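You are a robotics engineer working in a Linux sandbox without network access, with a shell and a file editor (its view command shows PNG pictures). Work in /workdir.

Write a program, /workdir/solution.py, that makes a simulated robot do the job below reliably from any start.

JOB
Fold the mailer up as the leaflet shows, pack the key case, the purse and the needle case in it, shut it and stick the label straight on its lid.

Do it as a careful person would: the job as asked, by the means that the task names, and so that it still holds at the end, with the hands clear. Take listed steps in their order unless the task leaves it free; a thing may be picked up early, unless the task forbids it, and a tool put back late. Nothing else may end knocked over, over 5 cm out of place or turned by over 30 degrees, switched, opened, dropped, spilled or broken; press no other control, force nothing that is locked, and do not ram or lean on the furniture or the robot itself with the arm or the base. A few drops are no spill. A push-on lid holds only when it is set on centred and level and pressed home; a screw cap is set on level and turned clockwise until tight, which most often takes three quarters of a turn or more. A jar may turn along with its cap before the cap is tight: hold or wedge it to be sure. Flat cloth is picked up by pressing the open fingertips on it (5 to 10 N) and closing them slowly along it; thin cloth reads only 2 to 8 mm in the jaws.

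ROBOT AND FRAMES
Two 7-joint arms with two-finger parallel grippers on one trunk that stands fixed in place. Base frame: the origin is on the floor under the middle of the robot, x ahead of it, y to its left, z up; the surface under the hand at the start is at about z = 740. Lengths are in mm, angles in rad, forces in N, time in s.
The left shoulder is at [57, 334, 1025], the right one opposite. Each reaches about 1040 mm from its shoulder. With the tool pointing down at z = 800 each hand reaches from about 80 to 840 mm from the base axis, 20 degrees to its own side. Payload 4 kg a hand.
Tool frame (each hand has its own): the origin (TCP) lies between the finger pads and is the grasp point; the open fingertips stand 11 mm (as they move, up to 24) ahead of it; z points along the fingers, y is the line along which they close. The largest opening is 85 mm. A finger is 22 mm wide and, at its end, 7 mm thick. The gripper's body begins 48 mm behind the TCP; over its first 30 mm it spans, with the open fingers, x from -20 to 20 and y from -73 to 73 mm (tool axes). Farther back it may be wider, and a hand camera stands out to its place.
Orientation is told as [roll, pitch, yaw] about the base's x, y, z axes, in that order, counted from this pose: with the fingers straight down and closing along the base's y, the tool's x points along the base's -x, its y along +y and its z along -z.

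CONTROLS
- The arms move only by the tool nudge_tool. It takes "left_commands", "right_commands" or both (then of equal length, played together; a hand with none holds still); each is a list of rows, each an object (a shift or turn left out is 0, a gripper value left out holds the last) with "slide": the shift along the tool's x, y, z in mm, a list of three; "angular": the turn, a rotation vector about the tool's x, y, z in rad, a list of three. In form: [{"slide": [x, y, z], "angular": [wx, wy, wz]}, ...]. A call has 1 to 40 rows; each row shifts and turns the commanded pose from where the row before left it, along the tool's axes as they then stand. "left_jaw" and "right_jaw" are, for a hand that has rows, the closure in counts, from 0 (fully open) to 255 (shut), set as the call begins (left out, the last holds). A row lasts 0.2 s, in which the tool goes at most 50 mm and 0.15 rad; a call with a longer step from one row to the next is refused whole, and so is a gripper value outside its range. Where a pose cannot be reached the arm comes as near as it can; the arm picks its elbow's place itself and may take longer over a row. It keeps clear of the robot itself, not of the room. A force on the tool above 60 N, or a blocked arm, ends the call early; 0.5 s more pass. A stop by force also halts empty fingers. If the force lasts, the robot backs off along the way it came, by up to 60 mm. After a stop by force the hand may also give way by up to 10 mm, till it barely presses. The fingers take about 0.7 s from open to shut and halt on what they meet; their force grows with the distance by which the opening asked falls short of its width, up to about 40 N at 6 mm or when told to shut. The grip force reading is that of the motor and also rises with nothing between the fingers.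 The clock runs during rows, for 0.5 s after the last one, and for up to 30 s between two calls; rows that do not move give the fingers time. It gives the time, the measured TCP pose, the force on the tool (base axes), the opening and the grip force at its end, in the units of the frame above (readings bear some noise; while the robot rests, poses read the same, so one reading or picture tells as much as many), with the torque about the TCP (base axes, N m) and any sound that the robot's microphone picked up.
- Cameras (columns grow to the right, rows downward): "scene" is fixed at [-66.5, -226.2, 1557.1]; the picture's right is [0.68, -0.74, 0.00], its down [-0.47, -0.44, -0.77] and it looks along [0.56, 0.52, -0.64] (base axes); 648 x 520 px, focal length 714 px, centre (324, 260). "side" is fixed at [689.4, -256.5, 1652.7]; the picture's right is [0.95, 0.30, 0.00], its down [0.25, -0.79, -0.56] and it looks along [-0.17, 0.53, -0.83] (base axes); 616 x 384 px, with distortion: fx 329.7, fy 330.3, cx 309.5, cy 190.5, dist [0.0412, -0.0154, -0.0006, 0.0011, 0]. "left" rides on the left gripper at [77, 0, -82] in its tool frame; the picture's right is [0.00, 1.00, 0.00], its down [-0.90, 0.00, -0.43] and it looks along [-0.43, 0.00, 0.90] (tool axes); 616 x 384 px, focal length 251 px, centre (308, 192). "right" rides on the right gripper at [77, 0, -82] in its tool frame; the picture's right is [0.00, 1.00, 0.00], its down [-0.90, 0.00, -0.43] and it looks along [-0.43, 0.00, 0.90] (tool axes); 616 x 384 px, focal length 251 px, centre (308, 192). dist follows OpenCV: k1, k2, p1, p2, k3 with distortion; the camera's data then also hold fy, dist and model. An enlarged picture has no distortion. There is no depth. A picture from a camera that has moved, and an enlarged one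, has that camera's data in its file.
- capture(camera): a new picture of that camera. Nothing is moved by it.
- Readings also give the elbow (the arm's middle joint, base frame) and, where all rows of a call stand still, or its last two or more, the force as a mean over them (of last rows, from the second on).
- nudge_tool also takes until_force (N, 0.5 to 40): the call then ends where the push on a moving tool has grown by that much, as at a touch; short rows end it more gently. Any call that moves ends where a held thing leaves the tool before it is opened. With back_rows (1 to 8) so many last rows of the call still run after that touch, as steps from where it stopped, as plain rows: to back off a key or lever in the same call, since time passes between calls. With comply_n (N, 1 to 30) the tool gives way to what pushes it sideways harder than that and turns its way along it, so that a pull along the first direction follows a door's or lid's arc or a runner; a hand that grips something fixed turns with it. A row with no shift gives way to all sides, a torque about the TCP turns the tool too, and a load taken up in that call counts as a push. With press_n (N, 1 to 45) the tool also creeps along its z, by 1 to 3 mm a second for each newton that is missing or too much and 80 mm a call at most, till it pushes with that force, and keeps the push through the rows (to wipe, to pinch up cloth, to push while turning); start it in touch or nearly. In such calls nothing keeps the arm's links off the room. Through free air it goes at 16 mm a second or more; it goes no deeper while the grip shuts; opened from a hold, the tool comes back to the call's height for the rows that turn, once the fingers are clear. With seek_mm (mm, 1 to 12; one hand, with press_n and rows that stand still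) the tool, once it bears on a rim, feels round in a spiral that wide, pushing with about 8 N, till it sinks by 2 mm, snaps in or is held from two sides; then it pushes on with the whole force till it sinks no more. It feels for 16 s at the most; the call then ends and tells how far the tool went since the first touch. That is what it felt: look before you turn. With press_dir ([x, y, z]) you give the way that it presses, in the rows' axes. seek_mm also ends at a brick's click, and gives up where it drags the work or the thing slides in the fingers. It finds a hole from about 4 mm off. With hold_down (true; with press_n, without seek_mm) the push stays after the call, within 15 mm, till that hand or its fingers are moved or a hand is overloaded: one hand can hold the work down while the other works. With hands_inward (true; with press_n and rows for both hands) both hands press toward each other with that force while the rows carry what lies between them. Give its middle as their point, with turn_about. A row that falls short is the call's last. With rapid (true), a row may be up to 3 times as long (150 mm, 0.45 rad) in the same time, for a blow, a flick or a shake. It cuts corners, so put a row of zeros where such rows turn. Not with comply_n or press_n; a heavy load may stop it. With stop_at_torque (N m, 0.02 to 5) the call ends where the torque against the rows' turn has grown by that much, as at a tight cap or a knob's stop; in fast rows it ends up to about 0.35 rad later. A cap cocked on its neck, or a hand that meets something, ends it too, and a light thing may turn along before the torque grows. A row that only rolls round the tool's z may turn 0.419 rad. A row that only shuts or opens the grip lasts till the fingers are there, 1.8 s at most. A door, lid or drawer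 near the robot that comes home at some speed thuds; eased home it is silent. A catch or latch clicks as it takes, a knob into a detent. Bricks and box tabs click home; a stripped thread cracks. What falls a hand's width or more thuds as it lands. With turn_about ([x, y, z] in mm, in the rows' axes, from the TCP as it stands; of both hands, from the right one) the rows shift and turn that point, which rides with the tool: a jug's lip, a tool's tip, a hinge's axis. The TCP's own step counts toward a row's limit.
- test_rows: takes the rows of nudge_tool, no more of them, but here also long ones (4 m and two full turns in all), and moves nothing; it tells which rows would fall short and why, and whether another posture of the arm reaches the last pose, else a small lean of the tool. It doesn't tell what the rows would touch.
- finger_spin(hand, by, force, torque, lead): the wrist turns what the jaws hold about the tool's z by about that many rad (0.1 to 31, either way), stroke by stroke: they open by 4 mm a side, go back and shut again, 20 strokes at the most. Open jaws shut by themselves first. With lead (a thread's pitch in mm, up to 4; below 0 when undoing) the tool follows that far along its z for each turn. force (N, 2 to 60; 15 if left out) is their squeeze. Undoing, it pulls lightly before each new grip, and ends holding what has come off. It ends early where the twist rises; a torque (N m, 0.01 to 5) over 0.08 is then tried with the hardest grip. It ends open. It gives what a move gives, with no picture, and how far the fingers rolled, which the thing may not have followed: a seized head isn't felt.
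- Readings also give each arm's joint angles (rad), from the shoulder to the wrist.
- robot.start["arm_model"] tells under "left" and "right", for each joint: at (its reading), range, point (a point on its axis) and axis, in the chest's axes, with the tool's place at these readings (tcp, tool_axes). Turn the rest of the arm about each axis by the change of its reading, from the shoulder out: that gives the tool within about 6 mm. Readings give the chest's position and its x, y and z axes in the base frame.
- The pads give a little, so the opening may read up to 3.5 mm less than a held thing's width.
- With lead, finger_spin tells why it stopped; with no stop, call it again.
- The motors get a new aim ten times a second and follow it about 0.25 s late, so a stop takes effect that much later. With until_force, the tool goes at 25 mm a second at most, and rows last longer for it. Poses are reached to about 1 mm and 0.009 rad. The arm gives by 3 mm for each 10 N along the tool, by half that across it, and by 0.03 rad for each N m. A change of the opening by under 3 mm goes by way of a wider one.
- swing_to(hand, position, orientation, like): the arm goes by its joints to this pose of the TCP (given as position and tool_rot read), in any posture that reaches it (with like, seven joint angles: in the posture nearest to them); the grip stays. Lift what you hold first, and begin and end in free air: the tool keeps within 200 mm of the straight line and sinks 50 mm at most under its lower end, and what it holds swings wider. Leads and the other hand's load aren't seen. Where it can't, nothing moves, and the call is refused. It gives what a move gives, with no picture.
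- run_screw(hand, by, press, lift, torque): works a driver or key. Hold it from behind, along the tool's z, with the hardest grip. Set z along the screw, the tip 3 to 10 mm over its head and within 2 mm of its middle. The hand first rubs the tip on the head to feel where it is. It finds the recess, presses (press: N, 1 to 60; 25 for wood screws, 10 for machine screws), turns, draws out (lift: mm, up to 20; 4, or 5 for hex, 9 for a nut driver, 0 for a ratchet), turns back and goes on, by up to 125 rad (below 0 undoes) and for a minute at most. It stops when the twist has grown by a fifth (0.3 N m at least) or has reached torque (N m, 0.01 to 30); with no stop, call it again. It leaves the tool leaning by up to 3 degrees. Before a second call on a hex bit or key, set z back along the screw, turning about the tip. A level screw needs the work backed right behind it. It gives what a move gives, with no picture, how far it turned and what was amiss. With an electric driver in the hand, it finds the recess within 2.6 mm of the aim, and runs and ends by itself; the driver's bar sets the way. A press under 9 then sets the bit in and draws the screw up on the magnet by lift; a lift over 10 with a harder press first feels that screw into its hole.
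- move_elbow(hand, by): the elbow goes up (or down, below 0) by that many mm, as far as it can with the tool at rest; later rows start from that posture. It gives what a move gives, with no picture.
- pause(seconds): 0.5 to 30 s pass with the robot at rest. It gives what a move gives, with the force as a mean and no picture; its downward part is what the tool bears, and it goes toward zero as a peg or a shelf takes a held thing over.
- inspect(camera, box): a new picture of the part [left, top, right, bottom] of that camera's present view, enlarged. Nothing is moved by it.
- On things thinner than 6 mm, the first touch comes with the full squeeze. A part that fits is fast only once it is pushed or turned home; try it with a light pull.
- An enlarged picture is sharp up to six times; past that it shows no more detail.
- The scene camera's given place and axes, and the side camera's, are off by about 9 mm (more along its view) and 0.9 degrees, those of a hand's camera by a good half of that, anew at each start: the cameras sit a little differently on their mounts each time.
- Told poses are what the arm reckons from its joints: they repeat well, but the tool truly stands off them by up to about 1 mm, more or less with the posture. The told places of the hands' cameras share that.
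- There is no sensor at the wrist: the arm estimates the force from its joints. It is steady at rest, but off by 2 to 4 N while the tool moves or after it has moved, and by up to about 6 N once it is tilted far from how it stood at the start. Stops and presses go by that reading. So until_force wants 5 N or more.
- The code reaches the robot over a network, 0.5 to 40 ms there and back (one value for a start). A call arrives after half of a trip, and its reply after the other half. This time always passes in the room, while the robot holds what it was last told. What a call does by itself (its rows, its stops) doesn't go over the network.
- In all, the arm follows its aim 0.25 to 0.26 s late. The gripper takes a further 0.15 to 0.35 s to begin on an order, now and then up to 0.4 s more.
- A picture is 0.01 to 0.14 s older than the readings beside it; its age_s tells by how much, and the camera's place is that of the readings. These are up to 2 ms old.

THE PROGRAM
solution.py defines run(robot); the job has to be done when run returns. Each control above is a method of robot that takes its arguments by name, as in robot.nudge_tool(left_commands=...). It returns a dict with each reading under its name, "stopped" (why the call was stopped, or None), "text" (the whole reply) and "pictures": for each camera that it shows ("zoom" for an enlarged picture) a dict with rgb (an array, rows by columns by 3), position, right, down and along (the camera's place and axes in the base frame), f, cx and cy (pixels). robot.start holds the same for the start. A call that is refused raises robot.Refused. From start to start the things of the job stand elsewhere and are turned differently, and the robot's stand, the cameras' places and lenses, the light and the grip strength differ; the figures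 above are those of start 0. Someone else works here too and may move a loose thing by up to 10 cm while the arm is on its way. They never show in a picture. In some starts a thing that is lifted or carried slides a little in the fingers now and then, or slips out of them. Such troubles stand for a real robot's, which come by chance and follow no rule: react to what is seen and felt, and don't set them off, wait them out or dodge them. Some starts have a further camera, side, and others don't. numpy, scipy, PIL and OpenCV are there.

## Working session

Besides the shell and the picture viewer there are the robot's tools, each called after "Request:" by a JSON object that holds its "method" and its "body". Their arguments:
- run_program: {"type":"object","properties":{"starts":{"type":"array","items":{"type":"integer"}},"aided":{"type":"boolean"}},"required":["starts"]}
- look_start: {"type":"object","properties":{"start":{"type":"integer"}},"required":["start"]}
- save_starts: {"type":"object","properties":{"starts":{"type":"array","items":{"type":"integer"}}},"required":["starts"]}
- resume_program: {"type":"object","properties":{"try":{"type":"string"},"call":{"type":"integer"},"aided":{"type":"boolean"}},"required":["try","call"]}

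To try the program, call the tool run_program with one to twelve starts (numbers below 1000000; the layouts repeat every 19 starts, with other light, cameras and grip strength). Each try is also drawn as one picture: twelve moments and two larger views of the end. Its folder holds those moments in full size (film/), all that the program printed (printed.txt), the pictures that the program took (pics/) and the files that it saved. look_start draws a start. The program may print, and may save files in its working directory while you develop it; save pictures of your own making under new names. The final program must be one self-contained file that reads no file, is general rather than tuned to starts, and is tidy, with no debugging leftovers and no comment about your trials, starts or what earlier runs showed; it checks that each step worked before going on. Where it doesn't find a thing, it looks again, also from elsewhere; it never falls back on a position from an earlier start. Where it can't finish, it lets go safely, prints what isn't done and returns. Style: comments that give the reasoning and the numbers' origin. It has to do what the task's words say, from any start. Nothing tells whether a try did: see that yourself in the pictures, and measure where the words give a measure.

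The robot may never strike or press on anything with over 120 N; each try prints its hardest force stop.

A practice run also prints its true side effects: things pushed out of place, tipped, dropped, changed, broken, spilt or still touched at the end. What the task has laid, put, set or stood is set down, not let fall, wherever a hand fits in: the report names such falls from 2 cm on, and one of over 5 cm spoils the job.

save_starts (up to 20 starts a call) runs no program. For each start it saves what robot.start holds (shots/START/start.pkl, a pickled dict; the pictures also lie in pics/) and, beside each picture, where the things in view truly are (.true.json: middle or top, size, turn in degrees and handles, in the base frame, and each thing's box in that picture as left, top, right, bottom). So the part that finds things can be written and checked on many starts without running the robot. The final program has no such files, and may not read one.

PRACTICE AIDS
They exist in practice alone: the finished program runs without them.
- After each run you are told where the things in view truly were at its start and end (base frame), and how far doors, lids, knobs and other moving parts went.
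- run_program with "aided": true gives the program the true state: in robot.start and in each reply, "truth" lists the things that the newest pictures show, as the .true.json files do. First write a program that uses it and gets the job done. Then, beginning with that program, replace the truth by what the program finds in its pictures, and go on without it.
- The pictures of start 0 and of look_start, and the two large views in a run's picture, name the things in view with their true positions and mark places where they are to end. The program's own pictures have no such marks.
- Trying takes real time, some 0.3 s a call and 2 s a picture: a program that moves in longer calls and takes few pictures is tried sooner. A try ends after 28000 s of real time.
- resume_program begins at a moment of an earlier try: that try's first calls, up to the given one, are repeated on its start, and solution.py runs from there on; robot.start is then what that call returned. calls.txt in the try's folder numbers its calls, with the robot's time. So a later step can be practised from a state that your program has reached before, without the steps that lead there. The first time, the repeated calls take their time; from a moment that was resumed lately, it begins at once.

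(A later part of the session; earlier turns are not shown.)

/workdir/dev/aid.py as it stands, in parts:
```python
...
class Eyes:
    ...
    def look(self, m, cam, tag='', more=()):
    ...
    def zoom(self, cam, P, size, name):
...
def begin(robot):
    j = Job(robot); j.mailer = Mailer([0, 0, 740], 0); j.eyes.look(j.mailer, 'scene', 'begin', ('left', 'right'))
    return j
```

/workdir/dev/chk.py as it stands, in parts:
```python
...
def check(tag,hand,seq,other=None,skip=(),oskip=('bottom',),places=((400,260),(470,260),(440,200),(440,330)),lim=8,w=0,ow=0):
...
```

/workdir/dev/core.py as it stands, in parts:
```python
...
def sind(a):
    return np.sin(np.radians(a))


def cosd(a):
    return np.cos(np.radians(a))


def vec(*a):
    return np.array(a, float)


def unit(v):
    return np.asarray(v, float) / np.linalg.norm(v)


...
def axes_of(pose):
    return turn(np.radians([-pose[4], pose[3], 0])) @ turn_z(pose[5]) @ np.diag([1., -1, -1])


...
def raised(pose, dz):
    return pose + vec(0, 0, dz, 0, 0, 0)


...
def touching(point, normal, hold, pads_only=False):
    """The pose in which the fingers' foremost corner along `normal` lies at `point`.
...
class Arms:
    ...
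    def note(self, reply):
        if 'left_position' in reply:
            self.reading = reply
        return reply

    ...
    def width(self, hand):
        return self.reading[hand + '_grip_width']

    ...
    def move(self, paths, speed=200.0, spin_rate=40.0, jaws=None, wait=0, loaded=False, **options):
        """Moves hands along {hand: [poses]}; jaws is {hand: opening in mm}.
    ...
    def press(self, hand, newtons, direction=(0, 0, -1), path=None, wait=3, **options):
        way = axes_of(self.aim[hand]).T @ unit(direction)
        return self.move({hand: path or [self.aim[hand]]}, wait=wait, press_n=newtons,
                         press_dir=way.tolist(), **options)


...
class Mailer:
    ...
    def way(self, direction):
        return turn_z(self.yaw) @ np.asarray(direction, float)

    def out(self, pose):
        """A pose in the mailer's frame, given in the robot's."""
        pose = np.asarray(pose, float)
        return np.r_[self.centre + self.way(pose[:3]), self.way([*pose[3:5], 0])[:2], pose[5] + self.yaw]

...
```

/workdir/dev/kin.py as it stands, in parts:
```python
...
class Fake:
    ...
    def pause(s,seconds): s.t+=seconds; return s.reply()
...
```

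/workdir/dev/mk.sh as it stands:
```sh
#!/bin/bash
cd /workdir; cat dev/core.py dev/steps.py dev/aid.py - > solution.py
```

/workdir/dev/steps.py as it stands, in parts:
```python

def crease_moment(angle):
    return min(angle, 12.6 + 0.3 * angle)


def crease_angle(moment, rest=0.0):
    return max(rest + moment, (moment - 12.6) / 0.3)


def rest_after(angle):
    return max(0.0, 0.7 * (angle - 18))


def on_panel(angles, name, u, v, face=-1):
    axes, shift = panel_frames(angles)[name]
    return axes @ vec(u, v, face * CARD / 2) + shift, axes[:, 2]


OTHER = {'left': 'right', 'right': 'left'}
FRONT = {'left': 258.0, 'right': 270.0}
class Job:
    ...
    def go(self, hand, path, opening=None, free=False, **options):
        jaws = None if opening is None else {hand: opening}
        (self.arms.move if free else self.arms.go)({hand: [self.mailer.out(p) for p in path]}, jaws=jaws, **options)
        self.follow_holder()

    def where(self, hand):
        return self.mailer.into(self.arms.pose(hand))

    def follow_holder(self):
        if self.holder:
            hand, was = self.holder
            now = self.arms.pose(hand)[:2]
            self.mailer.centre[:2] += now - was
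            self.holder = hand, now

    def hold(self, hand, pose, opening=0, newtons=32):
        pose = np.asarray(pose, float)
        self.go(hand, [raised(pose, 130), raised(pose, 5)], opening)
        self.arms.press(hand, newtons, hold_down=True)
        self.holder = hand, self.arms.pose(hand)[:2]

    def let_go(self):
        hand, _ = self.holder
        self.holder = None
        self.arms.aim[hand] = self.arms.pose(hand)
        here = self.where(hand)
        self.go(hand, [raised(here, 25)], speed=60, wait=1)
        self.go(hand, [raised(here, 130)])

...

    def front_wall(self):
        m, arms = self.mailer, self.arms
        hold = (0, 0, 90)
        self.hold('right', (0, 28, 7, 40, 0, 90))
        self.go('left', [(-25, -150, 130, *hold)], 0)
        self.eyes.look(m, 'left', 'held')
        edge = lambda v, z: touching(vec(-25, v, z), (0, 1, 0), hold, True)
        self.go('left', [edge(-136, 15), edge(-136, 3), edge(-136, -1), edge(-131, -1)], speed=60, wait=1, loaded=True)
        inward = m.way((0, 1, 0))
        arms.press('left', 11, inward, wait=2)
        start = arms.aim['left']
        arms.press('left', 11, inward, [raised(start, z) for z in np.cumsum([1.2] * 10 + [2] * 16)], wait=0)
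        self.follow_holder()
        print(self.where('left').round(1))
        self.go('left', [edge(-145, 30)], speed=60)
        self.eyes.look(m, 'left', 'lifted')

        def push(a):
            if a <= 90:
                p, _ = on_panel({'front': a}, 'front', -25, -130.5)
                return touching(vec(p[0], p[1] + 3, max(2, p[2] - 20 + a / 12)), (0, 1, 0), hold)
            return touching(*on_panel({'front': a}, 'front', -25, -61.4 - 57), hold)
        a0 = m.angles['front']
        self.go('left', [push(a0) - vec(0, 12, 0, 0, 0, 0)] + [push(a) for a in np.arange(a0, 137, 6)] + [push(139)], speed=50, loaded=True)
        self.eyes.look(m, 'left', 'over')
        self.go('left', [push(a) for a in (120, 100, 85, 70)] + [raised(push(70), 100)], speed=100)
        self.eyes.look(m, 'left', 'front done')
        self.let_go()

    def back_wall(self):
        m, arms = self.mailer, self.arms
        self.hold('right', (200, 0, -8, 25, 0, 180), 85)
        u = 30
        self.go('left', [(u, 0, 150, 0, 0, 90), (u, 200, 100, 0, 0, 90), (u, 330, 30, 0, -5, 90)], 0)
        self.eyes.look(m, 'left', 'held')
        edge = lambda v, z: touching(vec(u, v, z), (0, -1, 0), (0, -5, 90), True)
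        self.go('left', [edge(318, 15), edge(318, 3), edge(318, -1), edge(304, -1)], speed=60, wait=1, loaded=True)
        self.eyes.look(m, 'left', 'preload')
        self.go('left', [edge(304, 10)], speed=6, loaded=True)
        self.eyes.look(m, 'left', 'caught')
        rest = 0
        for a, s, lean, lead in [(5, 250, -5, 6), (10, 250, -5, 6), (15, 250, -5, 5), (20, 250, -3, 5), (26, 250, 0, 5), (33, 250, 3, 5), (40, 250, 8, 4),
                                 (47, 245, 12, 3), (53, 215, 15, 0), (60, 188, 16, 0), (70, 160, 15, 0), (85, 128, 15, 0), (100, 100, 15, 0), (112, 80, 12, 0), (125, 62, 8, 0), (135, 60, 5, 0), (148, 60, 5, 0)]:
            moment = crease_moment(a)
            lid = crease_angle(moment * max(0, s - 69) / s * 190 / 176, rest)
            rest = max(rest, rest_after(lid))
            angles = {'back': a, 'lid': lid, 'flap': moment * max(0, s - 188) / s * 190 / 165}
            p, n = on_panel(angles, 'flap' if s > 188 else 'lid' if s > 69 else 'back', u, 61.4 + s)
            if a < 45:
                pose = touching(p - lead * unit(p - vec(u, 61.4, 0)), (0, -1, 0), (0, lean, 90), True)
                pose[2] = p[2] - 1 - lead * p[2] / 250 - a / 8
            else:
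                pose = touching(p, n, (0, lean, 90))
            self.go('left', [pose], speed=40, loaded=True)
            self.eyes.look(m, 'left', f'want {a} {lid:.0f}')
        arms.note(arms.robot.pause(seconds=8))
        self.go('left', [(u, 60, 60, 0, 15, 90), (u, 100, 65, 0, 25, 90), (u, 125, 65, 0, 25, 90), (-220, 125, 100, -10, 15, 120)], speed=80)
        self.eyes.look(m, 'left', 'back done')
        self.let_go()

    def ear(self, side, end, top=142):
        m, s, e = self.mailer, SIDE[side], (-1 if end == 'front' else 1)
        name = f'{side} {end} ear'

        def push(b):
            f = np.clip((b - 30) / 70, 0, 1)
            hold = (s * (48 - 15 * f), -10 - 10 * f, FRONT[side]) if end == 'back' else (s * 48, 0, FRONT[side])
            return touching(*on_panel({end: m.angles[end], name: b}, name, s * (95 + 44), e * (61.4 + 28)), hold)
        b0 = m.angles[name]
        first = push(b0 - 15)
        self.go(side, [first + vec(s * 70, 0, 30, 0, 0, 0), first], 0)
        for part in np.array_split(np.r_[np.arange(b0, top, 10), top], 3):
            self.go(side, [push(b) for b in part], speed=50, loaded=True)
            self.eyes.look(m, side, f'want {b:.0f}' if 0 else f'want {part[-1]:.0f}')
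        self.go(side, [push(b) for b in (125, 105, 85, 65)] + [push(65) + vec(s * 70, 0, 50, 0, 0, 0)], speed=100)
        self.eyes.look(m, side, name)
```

```bash
cd /workdir
python3 - <<'EOF'
s=open('dev/steps.py').read()
a=s.index('def crease_moment'); b=s.index('def on_panel')
s=s[:a]+'''def crease_moment(angle):
    return min(angle, 12 + 0.47 * (angle - 12))


def crease_angle(moment, rest=0.0):
    return max(rest + moment, 12 + (moment - 12) / 0.47)


def rest_after(angle):
    return max(0.0, 0.53 * (angle - 12))


'''+s[b:]
a=s.index('    def back_wall'); b=s.index('    def ear(')
s=s[:a]+'''    def back_wall(self):
        m, arms = self.mailer, self.arms
        self.hold('right', (200, 10, -8, 25, 0, 180), 85)
        u = 30
        self.go('left', [(-200, 100, 150, 0, 0, 90), (u, 200, 100, 0, 0, 90), (u, 330, 30, 0, -6, 90)], 0)
        self.eyes.look(m, 'left', 'held', ('right',))
        rest = m.angles['lid']
        p, _ = on_panel(m.angles, 'flap', u, 311.5)
        edge = lambda v, z: touching(vec(u, v, z), (0, -1, 0), (0, -5, 90), True)
        self.go('left', [edge(p[1] + 6, 10), edge(p[1] + 6, 1), edge(p[1] - 5, 1)], speed=40, wait=1, loaded=True)
        self.eyes.look(m, 'left', 'preload', ('right',))
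        overlap = p[2] - 1
        for a, s, lean, lead in [(2, 250, -5, 5), (5, 250, -5, 4), (10, 250, -5, 3), (15, 250, -3, 3), (20, 250, 0, 2), (26, 250, 4, 2), (33, 250, 10, 1), (40, 250, 15, 0),
                                 (44, 215, 18, 0), (48, 188, 20, 0), (58, 150, 20, 0), (77, 120, 16, 0), (100, 100, 15, 0), (112, 80, 12, 0), (125, 62, 8, 0), (135, 60, 5, 0), (147, 60, 5, 0)]:
            moment = crease_moment(a)
            lid = crease_angle(moment * max(0, s - 69) / s * 190 / 176, rest)
            rest = max(rest, rest_after(lid))
            angles = {'back': a, 'lid': lid, 'flap': moment * max(0, s - 188) / s * 190 / 165}
            p, n = on_panel(angles, 'flap' if s > 188 else 'lid' if s > 69 else 'back', u, 61.4 + s)
            if s == 250:
                pose = touching(p - lead * unit(p - vec(u, 61.4, 0)), (0, -1, 0), (0, lean, 90), True)
                pose[:3] += overlap * axes_of(pose)[:, 2]
            else:
                pose = touching(p, n, (0, lean, 90))
            self.go('left', [pose], speed=15 if a < 3 else 50, loaded=True)
            if a in (10, 20, 33, 44, 58, 100, 125, 147):
                self.eyes.look(m, 'left', f'want {a} {lid:.0f}', ('right',))
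        arms.note(arms.robot.pause(seconds=8))
        self.go('left', [(u, 60, 60, 0, 15, 90), (u, 100, 65, 0, 25, 90), (u, 125, 65, 0, 25, 90), (-220, 125, 100, -10, 15, 120)], speed=80)
        self.eyes.look(m, 'left', 'back done', ('right',))
        self.let_go()

'''+s[b:]
open('dev/steps.py','w').write(s)
EOF
dev/mk.sh <<'EOF'
def run(robot):
    j=begin(robot); m=j.mailer; m.angles['lid']=6
    j.back_wall()
EOF
tail -1 runs/019_start12/calls.txt
```

```text
150 263.1 s nudge_tool
```

Request:
{"method": "resume_program", "body": {"try": "019_start12", "call": 150, "aided": true}}

```text
start 12: the program ran to its end; ended at 314 s after 51 calls; force stops 0; side effects: none; picture: runs/020_start12/film.png
truly, at the start (base frame, mm): mailer middle [516.0, 251.0, 741.0], turned -89.0 degrees; key case middle [454.0, 633.0, 748.0], turned 70.0 degrees; mailer inside top [520.0, 251.0, 743.0], turned -89.0 degrees; purse middle [682.0, 603.0, 749.0], turned 159.0 degrees; needle case middle [645.0, 478.0, 748.0], turned 106.0 degrees; label middle [651.0, 0.0, 815.0], turned -75.0 degrees; mailer right front ear middle [425.0, 126.0, 741.0], turned to -0.0 degrees (shut 90.0, open 0.0); mailer left inner wall middle [511.0, 459.0, 741.0], turned to 0.0 degrees (shut 90.0, open 0.0); mailer right wall top middle [521.0, 80.0, 741.0], turned to 0.0 degrees (shut 90.0, open 0.0); mailer right inner wall middle [521.0, 43.0, 741.0], turned to 0.0 degrees (shut 90.0, open 0.0); mailer right outer wall middle [520.0, 118.0, 741.0], turned to 0.0 degrees (shut 90.0, open 0.0); mailer left wall top middle [512.0, 421.0, 741.0], turned to 0.0 degrees (shut 90.0, open 0.0); mailer front wall middle [421.0, 248.0, 741.0], turned to 0.0 degrees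 (shut 90.0, open 0.0); mailer left outer wall middle [513.0, 384.0, 741.0], turned to 0.0 degrees (shut 90.0, open 0.0); mailer left front ear middle [419.0, 371.0, 741.0], turned to -0.0 degrees (shut 90.0, open 0.0); mailer left back ear middle [608.0, 375.0, 741.0], turned to 0.0 degrees (shut 90.0, open 0.0)
truly, at the end (base frame, mm): mailer middle [446.0, 262.0, 741.0], turned -89.0 degrees; key case middle [454.0, 633.0, 748.0], turned 70.0 degrees; mailer inside top [450.0, 262.0, 743.0], turned -89.0 degrees; purse middle [682.0, 603.0, 749.0], turned 159.0 degrees; needle case middle [645.0, 478.0, 748.0], turned 106.0 degrees; label middle [651.0, 0.0, 815.0], turned -75.0 degrees; mailer left lid wing middle [552.0, 377.0, 825.0], turned to -9.2 degrees (shut 90.0, open 0.0); mailer right inner wall middle [450.0, 54.0, 742.0], turned to 0.5 degrees (shut 90.0, open 0.0); mailer right lid wing middle [557.0, 152.0, 825.0], turned to -9.2 degrees (shut 90.0, open 0.0); mailer right wall top middle [450.0, 91.0, 742.0], turned to -0.5 degrees (shut 90.0, open 0.0); mailer left back ear middle [535.0, 386.0, 754.0], turned to 0.2 degrees (shut 90.0, open 0.0); mailer right outer wall middle [449.0, 129.0, 742.0], turned to 0.0 degrees (shut 90.0, open 0.0); mailer right front ear middle [370.0, 138.0, 771.0], turned to -12.6 degrees (shut 90.0, open 0.0); mailer left inner wall middle [441.0, 470.0, 742.0], turned to -0.0 degrees (shut 90.0, open 0.0); mailer right back ear middle [541.0, 141.0, 754.0], turned to 0.1 degrees (shut 90.0, open 0.0); mailer left wall top middle [442.0, 433.0, 742.0], turned to -0.1 degrees (shut 90.0, open 0.0)
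truly, parts that move: mailer right front ear turns from 90 (shut) to 0 (open) degrees: -0 at the start, -27.9 to -0 on the way, -12.6 at the end; mailer left inner wall turns from 90 (shut) to 0 (open) degrees: 0 at the start, 0 to 0 on the way, -0 at the end; mailer right wall top turns from 90 (shut) to 0 (open) degrees: 0 at the start, -0.6 to 0.3 on the way, -0.5 at the end; mailer right inner wall turns from 90 (shut) to 0 (open) degrees: 0 at the start, 0 to 0.9 on the way, 0.5 at the end; mailer right outer wall turns from 90 (shut) to 0 (open) degrees: 0 at the start, -1.1 to 0.1 on the way, 0 at the end; mailer left wall top turns from 90 (shut) to 0 (open) degrees: 0 at the start, -0.1 to 0 on the way, -0.1 at the end; mailer front wall turns from 90 (shut) to 0 (open) degrees: 0 at the start, 0 to 147 on the way, 68.5 at the end; mailer left outer wall turns from 90 (shut) to 0 (open) degrees: 0 at the start, -0.3 to 0.1 on the way, -0.3 at the end
begin       t263 c[451 261] y-90 p [-220  124   99] F [0 1 1] rfe=-13
held        t271 c[451 261] y-90 p [ 29 330  32] F [0 2 2] front=87 lid=6
preload     t273 c[448 262] y-89 p [ 34 324   5] F [ 0 13  3] 
want 10 14  t277 c[445 262] y-89 p [ 29 308  70] F [2 4 0] lid=20 flap=2
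want 20 18  t280 c[445 262] y-89 p [ 30 276 120] F [-1  5  0] lid=30 flap=5
want 33 23  t283 c[445 262] y-89 p [ 29 223 172] F [-1  2  1] lid=40
want 44 29  t285 c[445 262] y-89 p [ 30 164 185] F [0 4 0] back=26 lid=53
want 58 28  t288 c[445 262] y-89 p [ 30 114 137] F [1 3 0] back=18 lid=84 flap=2
want 100 27 t291 c[445 262] y-89 p [30 42 92] F [ 0  0 -1] lid=126
want 125 9  t294 c[445 262] y-89 p [31 35 55] F [-1  0  9] back=30 lid=139 rw=-6
want 147 9  t296 c[445 262] y-89 p [31 23 43] F [ 0 -3 18] front=69 back=45 lid=142 flap=-2 rw=-14
back done   t311 c[446 262] y-89 p [-219  123   99] F [0 3 0] lw=-9 rw=-9
   STOP stopped in row 4 (right hand): the held thing left the tool; the commanded pose is now the measured one
```

```bash
cd /workdir
dev/mk.sh <<'EOF'
def run(robot):
    j=begin(robot); m=j.mailer; arms=j.arms; look=lambda t:j.eyes.look(m,'left',t,('right',))
    j.hold('right', (200, 10, -8, 25, 0, 180), 85); u=30; hold=(0,8,90)
    j.go('left',[(-220,170,100,*hold),(u,170,60,*hold)],0); look('behind')
    def push(a):
        if a <= 90:
            p, _ = on_panel({'back': a}, 'back', u, 130.2)
            return touching(vec(p[0], p[1] - 3, max(3, p[2] - 20 + a / 12)), (0, -1, 0), hold)
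        return touching(*on_panel({'back': a}, 'back', u, 61.4 + 57), hold)
    a0=22
    j.go('left',[push(a0)+vec(0,15,0,0,0,0),push(a0)],speed=50,loaded=True)
    for part in ((28,34,40,46),(52,58,64,70,80),(90,100,110),(120,130,140,147)):
        j.go('left',[push(a) for a in part],speed=50,loaded=True); look('want %d'%part[-1])
    robot.pause(seconds=8)
    j.go('left',[push(a) for a in (120,100,85,70,55)]+[(u,130,130,*hold),(-220,120,170,*hold)],speed=100); look('free')
    j.eyes.zoom('scene',m.centre+[0,0,60],500,'a')
    # side hook
    hk=(-45,0,90)
    def hook(l,hold=hk,back=None):
        return touching(*on_panel({'back':back or m.angles['back'],'lid':l},'flap',-66,285,1)[:1],-on_panel({'back':back or m.angles['back'],'lid':l},'flap',-66,285,1)[1],hold)
    l0=m.angles['lid']; b=m.angles['back']
    f=hook(l0+8)
    j.go('left',[(-220,f[1],150,*hk),f+vec(-60,0,0,0,0,0),f])
    j.go('left',[hook(l,back=b) for l in np.arange(l0,30,-10)]); look('open 30')
    j.go('left',[hook(l,(-45+(30-l),0,90),back=b) for l in (20,10,0)]); look('open 0')
    for l in (0,-15,-30,-45):
        j.go('left',[hook(x,(-15,-10,90),back=b) for x in np.arange(min(l+45,40),l-1,-5)],speed=120); robot.pause(seconds=5); look('rev %d'%l)
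        j.go('left',[hook(x,(-15,-10,90),back=b) for x in np.arange(l,l+66,10)],speed=120); look('free')
EOF
tail -1 runs/020_start12/calls.txt
```

```text
201 314.5 s nudge_tool
```

Request:
{"method": "resume_program", "body": {"try": "020_start12", "call": 201, "aided": true}}

```text
start 12: the program ran to its end; ended at 400 s after 62 calls; force stops 0; side effects: or box right inner is still touched; picture: runs/021_start12/film.png
truly, at the start (base frame, mm): mailer middle [516.0, 251.0, 741.0], turned -89.0 degrees; key case middle [454.0, 633.0, 748.0], turned 70.0 degrees; mailer inside top [520.0, 251.0, 743.0], turned -89.0 degrees; purse middle [682.0, 603.0, 749.0], turned 159.0 degrees; needle case middle [645.0, 478.0, 748.0], turned 106.0 degrees; label middle [651.0, 0.0, 815.0], turned -75.0 degrees; mailer right front ear middle [425.0, 126.0, 741.0], turned to -0.0 degrees (shut 90.0, open 0.0); mailer left inner wall middle [511.0, 459.0, 741.0], turned to 0.0 degrees (shut 90.0, open 0.0); mailer right wall top middle [521.0, 80.0, 741.0], turned to 0.0 degrees (shut 90.0, open 0.0); mailer right inner wall middle [521.0, 43.0, 741.0], turned to 0.0 degrees (shut 90.0, open 0.0); mailer right outer wall middle [520.0, 118.0, 741.0], turned to 0.0 degrees (shut 90.0, open 0.0); mailer left wall top middle [512.0, 421.0, 741.0], turned to 0.0 degrees (shut 90.0, open 0.0); mailer front wall middle [421.0, 248.0, 741.0], turned to 0.0 degrees (shut 90.0, open 0.0); mailer left outer wall middle [513.0, 384.0, 741.0], turned to 0.0 degrees (shut 90.0, open 0.0); mailer left front ear middle [419.0, 371.0, 741.0], turned to -0.0 degrees (shut 90.0, open 0.0); mailer left back ear middle [608.0, 375.0, 741.0], turned to 0.0 degrees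 (shut 90.0, open 0.0)
truly, at the end (base frame, mm): mailer middle [444.0, 263.0, 742.0], turned -88.0 degrees; key case middle [454.0, 633.0, 748.0], turned 70.0 degrees; mailer inside top [448.0, 263.0, 743.0], turned -88.0 degrees; purse middle [682.0, 603.0, 749.0], turned 159.0 degrees; needle case middle [645.0, 478.0, 748.0], turned 106.0 degrees; label middle [651.0, 0.0, 815.0], turned -75.0 degrees; mailer right inner wall middle [451.0, 55.0, 741.0], turned to 0.6 degrees (shut 90.0, open 0.0); mailer right wall top middle [450.0, 92.0, 741.0], turned to -0.6 degrees (shut 90.0, open 0.0); mailer right outer wall middle [448.0, 130.0, 741.0], turned to -0.0 degrees (shut 90.0, open 0.0); mailer tuck flap middle [509.0, 265.0, 934.0], turned to -0.8 degrees (shut 90.0, open 0.0); mailer right back ear middle [533.0, 143.0, 765.0], turned to -0.6 degrees (shut 90.0, open 0.0); mailer right front ear middle [368.0, 138.0, 769.0], turned to -9.5 degrees (shut 90.0, open 0.0); mailer right lid wing middle [543.0, 154.0, 849.0], turned to -9.1 degrees (shut 90.0, open 0.0); mailer left lid wing middle [536.0, 378.0, 849.0], turned to -9.1 degrees (shut 90.0, open 0.0); mailer lid middle [536.0, 266.0, 848.0], turned to 62.3 degrees (shut 90.0, open 0.0); mailer back wall middle [530.0, 266.0, 766.0], turned to 45.3 degrees (shut 90.0, open 0.0)
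truly, parts that move: mailer right front ear turns from 90 (shut) to 0 (open) degrees: -0 at the start, -12.6 to -0 on the way, -9.5 at the end; mailer left inner wall turns from 90 (shut) to 0 (open) degrees: 0 at the start, 0 to 0 on the way, -0 at the end; mailer right wall top turns from 90 (shut) to 0 (open) degrees: 0 at the start, -0.6 to 1.3 on the way, -0.6 at the end; mailer right inner wall turns from 90 (shut) to 0 (open) degrees: 0 at the start, 0 to 1.8 on the way, 0.6 at the end; mailer right outer wall turns from 90 (shut) to 0 (open) degrees: 0 at the start, -3.4 to 0 on the way, -0 at the end; mailer left wall top turns from 90 (shut) to 0 (open) degrees: 0 at the start, -0.1 to 0 on the way, -0.1 at the end; mailer front wall turns from 90 (shut) to 0 (open) degrees: 0 at the start, 0 to 87.4 on the way, 63.9 at the end; mailer left outer wall turns from 90 (shut) to 0 (open) degrees: 0 at the start, -0.3 to 0 on the way, -0.3 at the end
begin       t314 c[446 262] y-89 p [-219  123   98] F [-2  2  0] lw=-9 rfe=-13 rw=-9
behind      t321 c[446 262] y-89 p [ 29 169  60] F [0 3 0] back=22 lid=88
want 46     t325 c[445 262] y-88 p [ 31 119  32] F [1 4 0] back=45 ro=-2 ri=1
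want 80     t327 c[445 262] y-88 p [30 83 53] F [ 1  3 -1] back=80 ro=-3 rt=1
want 110    t328 c[444 262] y-88 p [29 57 54] F [-1  5  0] front=70 back=108 lid=72
want 147    t330 c[443 262] y-88 p [29 32 38] F [0 9 9] front=45 back=138 lid=40 lbe=-3 ro=-0 rt=-1 rfe=-4 rbe=-3
free        t344 c[443 262] y-88 p [-219  121  169] F [1 2 1] back=91 lid=68 lbe=-1 rfe=-9 rbe=-1
open 30     t350 c[443 263] y-88 p [-66 -47 175] F [-4  4  0] lid=65 lfe=-9
open 0      t352 c[443 263] y-88 p [-66  47 225] F [-1  1  2] back=52 lid=53
rev 0       t355 c[443 263] y-88 p [-66  45 223] F [1 2 1] 
free        t364 c[443 263] y-88 p [-66 -82 134] F [0 0 1] front=64
rev -15     t367 c[443 263] y-88 p [-67  86 220] F [-1  2  2] back=45 lid=49
free        t376 c[443 263] y-88 p [-67 -58 166] F [0 2 3] lid=66
rev -30     t379 c[444 263] y-88 p [-65 123 205] F [0 0 1] lid=46
free        t388 c[444 263] y-88 p [-66 -30 198] F [0 3 3] lid=65
rev -45     t391 c[444 263] y-88 p [-66 156 182] F [0 2 0] lid=46
free        t400 c[444 263] y-88 p [-65   7 216] F [0 2 2] lid=62
```

```bash
cd /workdir
python3 - <<'EOF'
s=open('dev/steps.py').read()
a=s.index('    def front_wall'); b=s.index('    def ear(')
s=s[:a]+'''    def prise(self, hand, edge, inward, hold, height=42):
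        m, arms = self.mailer, self.arms
        edge, inward = vec(*edge, 0), vec(*inward, 0)
        at = lambda out, z: touching(edge - out * inward + vec(0, 0, z), inward, hold, True)
        self.go(hand, [at(6, 15), at(6, 3), at(6, -1), at(0.5, -1)], speed=60, wait=1, loaded=True)
        arms.press(hand, 10, m.way(inward), wait=2)
        start = arms.aim[hand]
        rise = np.cumsum([1.2] * 10 + [2] * int((height - 12) / 2))
        arms.press(hand, 10, m.way(inward), [raised(start, z) for z in rise], wait=0)
        self.follow_holder()
        print(self.where(hand).round(1))
        self.go(hand, [at(12, height - 10)], speed=60)

    def overfold(self, name, e, u, hold, top=146):
        m = self.mailer

        def push(a):
            if a <= 90:
                p, _ = on_panel({name: a}, name, u, e * 130.3)
                return touching(vec(p[0], p[1] - e * 3, max(2, p[2] - 20 + a / 12)), (0, -e, 0), hold(a))
            return touching(*on_panel({name: a}, name, u, e * (61.4 + 57)), hold(a))
        a0 = m.angles[name]
        first = push(a0) + vec(0, e * 14, 0, 0, 0, 0)
        yield first
        self.go('left', [push(a) for a in np.r_[np.arange(a0, top - 3, 6), top]], speed=50, loaded=True)
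        self.arms.note(self.arms.robot.pause(seconds=8))
        self.eyes.look(m, 'left', 'over', ('right',))
        self.go('left', [push(a) for a in (120, 100, 85, 70, 60)], speed=100)

    def front_wall(self):
        m, arms = self.mailer, self.arms
        hold = (0, 0, 90)
        self.hold('right', (0, 28, 7, 40, 0, 90))
        self.go('left', [(-25, -150, 130, *hold)], 0)
        self.eyes.look(m, 'left', 'held')
        self.prise('left', (-25, -130.5), (0, 1), hold)
        self.eyes.look(m, 'left', 'lifted')
        for first in self.overfold('front', -1, -25, lambda a: hold):
            self.go('left', [first])
        self.go('left', [raised(self.where('left'), 100)])
        self.eyes.look(m, 'left', 'front done')
        self.let_go()

    def back_wall(self):
        m, arms = self.mailer, self.arms
        look = lambda t: self.eyes.look(m, 'left', t, ('right',))
        self.hold('right', HOLD_B)
        u = 0
        self.go('left', [(-200, 100, 150, 0, 0, 90), (u, 200, 100, 0, 0, 90), (u, 325, 30, 0, -5, 90)], 0)
        look('held')
        self.prise('left', (u, 311.5), (0, -1), (0, -5, 90), 46)
        look('prised')
        self.go('left', [(u, 290, 70, 0, 0, 90), (u, 275, 70, 0, 0, 180)], 85)
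        f0 = m.angles['flap'] + m.angles['lid'] * 3

        def hooked(f, lead):
            z = max(6, 62 * sind(f) - 14)
            return (u, 249.6 + 62 * cosd(f) + 1.5 * sind(f) - lead - 42.5, z - 11, 0, 0, 180)
        self.go('left', [raised(vec(*hooked(f0, -8)), 30), hooked(f0, -8), hooked(f0, 4)], speed=50, loaded=True)
        self.go('left', [hooked(f, 4) for f in np.arange(f0, 66, 5)], speed=25, loaded=True)
        look('hooked')
        grip = vec(u, 250, 38, 0, 0, 180)
        arms.move({'left': [m.out(grip)]}, speed=45, jaws={'left': 0}, wait=4, loaded=True)
        print(arms.width('left'))
        look('pinched')
        pull = lambda a: vec(u, 61.4 + 189 * cosd(a), 38 + 189 * sind(a), 0, -max(0, a - 90) / 2, 180)
        for part in ((0, 10, 20, 30), (40, 50, 60), (70, 80, 90), (100, 110, 120)):
            self.go('left', [pull(a) for a in part], speed=80, loaded=True)
            look('pull %d' % part[-1])
        arms.note(arms.robot.pause(seconds=6))
        self.go('left', [pull(a) for a in (110, 100, 90, 80, 72)], speed=120, loaded=True)
        self.go('left', [pull(72)], 85, wait=3)
        self.go('left', [raised(pull(72), 50), (-220, 130, 270, 0, 0, 150), (-220, 130, 100, 0, 20, 90)])
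        look('pulled')
        self.let_go()
        self.hold('right', (200, 10, -8, 25, 0, 180), 85)
        look('held')
        for first in self.overfold('back', 1, 30, lambda a: (0, np.interp(a, (60, 130), (28, 8)), 90)):
            self.go('left', [first + vec(-250, 25, 0, 0, 0, 0), first + vec(0, 25, 0, 0, 0, 0), first], 0)
        here = self.where('left')
        self.go('left', [here + vec(0, 25, 0, 0, 0, 0), here + vec(-250, 25, 30, 0, 0, 0)])
        look('back done')
        self.let_go()

'''+s[b:]
s=s.replace("OTHER = {","HOLD_B = (30, -12, 7, 38, -18, 270)\nOTHER = {")
open('dev/steps.py','w').write(s)
EOF
cat > tmp/d1.py <<'EOF'
import sys; sys.path[:0]=['/workdir/dev']
from chk import *
u=0
pull = lambda a: vec(u, 61.4 + 189 * cosd(a), 38 + 189 * sind(a), 0, -max(0, a - 90) / 2, 180)
q=[(pull(a),{'front':84,'back':a-10,'lid':16,'flap':90-a-6+max(0,a-90)/2},3) for a in range(10,121,10)]
for H in [(30,-12,7,38,-18,270),(30,-12,7,38,-10,270),(50,-20,7,45,-10,270),(50,-20,7,45,-15,320),(60,-25,7,50,-10,180),(60,-25,7,50,-10,0),(60,-30,7,45,-5,270)]:
    check(str(H),'left',q,other=vec(*H),skip=['flap'],places=((435,260),(470,260)))
EOF
python3 tmp/d1.py; grep -n "" runs/019_start12/calls.txt | sed -n 96,106p | tr '\n' ';'
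```

```text
(30, -12, 7, 38, -18, 270) -> O:lid:-1(backbox@11.0) O:right front ear:7(cyl@11.0) O:right wing:-8(backbox@11.0)
(30, -12, 7, 38, -10, 270) -> O:lid:-5(cyl@11.0) O:right wing:-20(cyl@11.0)
(50, -20, 7, 45, -10, 270) -> O:right wing:-9(backbox@11.0)
(50, -20, 7, 45, -15, 320) -> O:front:-9(palm@0.0) O:right front ear:-7(palm@11.0) O:right wing:-3(backbox@11.0)
(60, -25, 7, 50, -10, 180) -> O:front:-6(link2@0.0) O:lid:7(camera@11.0) O:right front ear:-13(palm@0.0) O:right wing:2(link2@11.0)
(60, -25, 7, 50, -10, 0) -> O:front:-6(link2@0.0) O:right inner:3(camera@0.0) O:right front ear:-13(palm@0.0) O:right wing:2(link2@11.0) O:table:6(camera@11.0)
(60, -30, 7, 45, -5, 270) -> O:right wing:-8(backbox@11.0)
96:96 199.5 s pause;97:97 199.6 s capture;98:98 201.5 s nudge_tool;99:99 201.6 s capture;100:100 202.7 s nudge_tool;101:101 204.0 s nudge_tool;102:102 205.4 s nudge_tool;103:103 209.5 s nudge_tool;104:104 210.9 s nudge_tool;105:105 214.2 s nudge_tool;106:106 214.2 s capture;
```

```bash
cd /workdir; wc -l dev/*.py; cat dev/mk.sh
```

```text
   45 dev/aid.py
   56 dev/chk.py
  241 dev/core.py
    6 dev/dry.py
   85 dev/kin.py
   92 dev/lib0.py
   26 dev/model.py
    9 dev/mont.py
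   20 dev/ortho.py
   39 dev/paths.py
  170 dev/steps.py
   24 dev/tops.py
  813 total
#!/bin/bash
cd /workdir; cat dev/core.py dev/steps.py dev/aid.py - > solution.py
```

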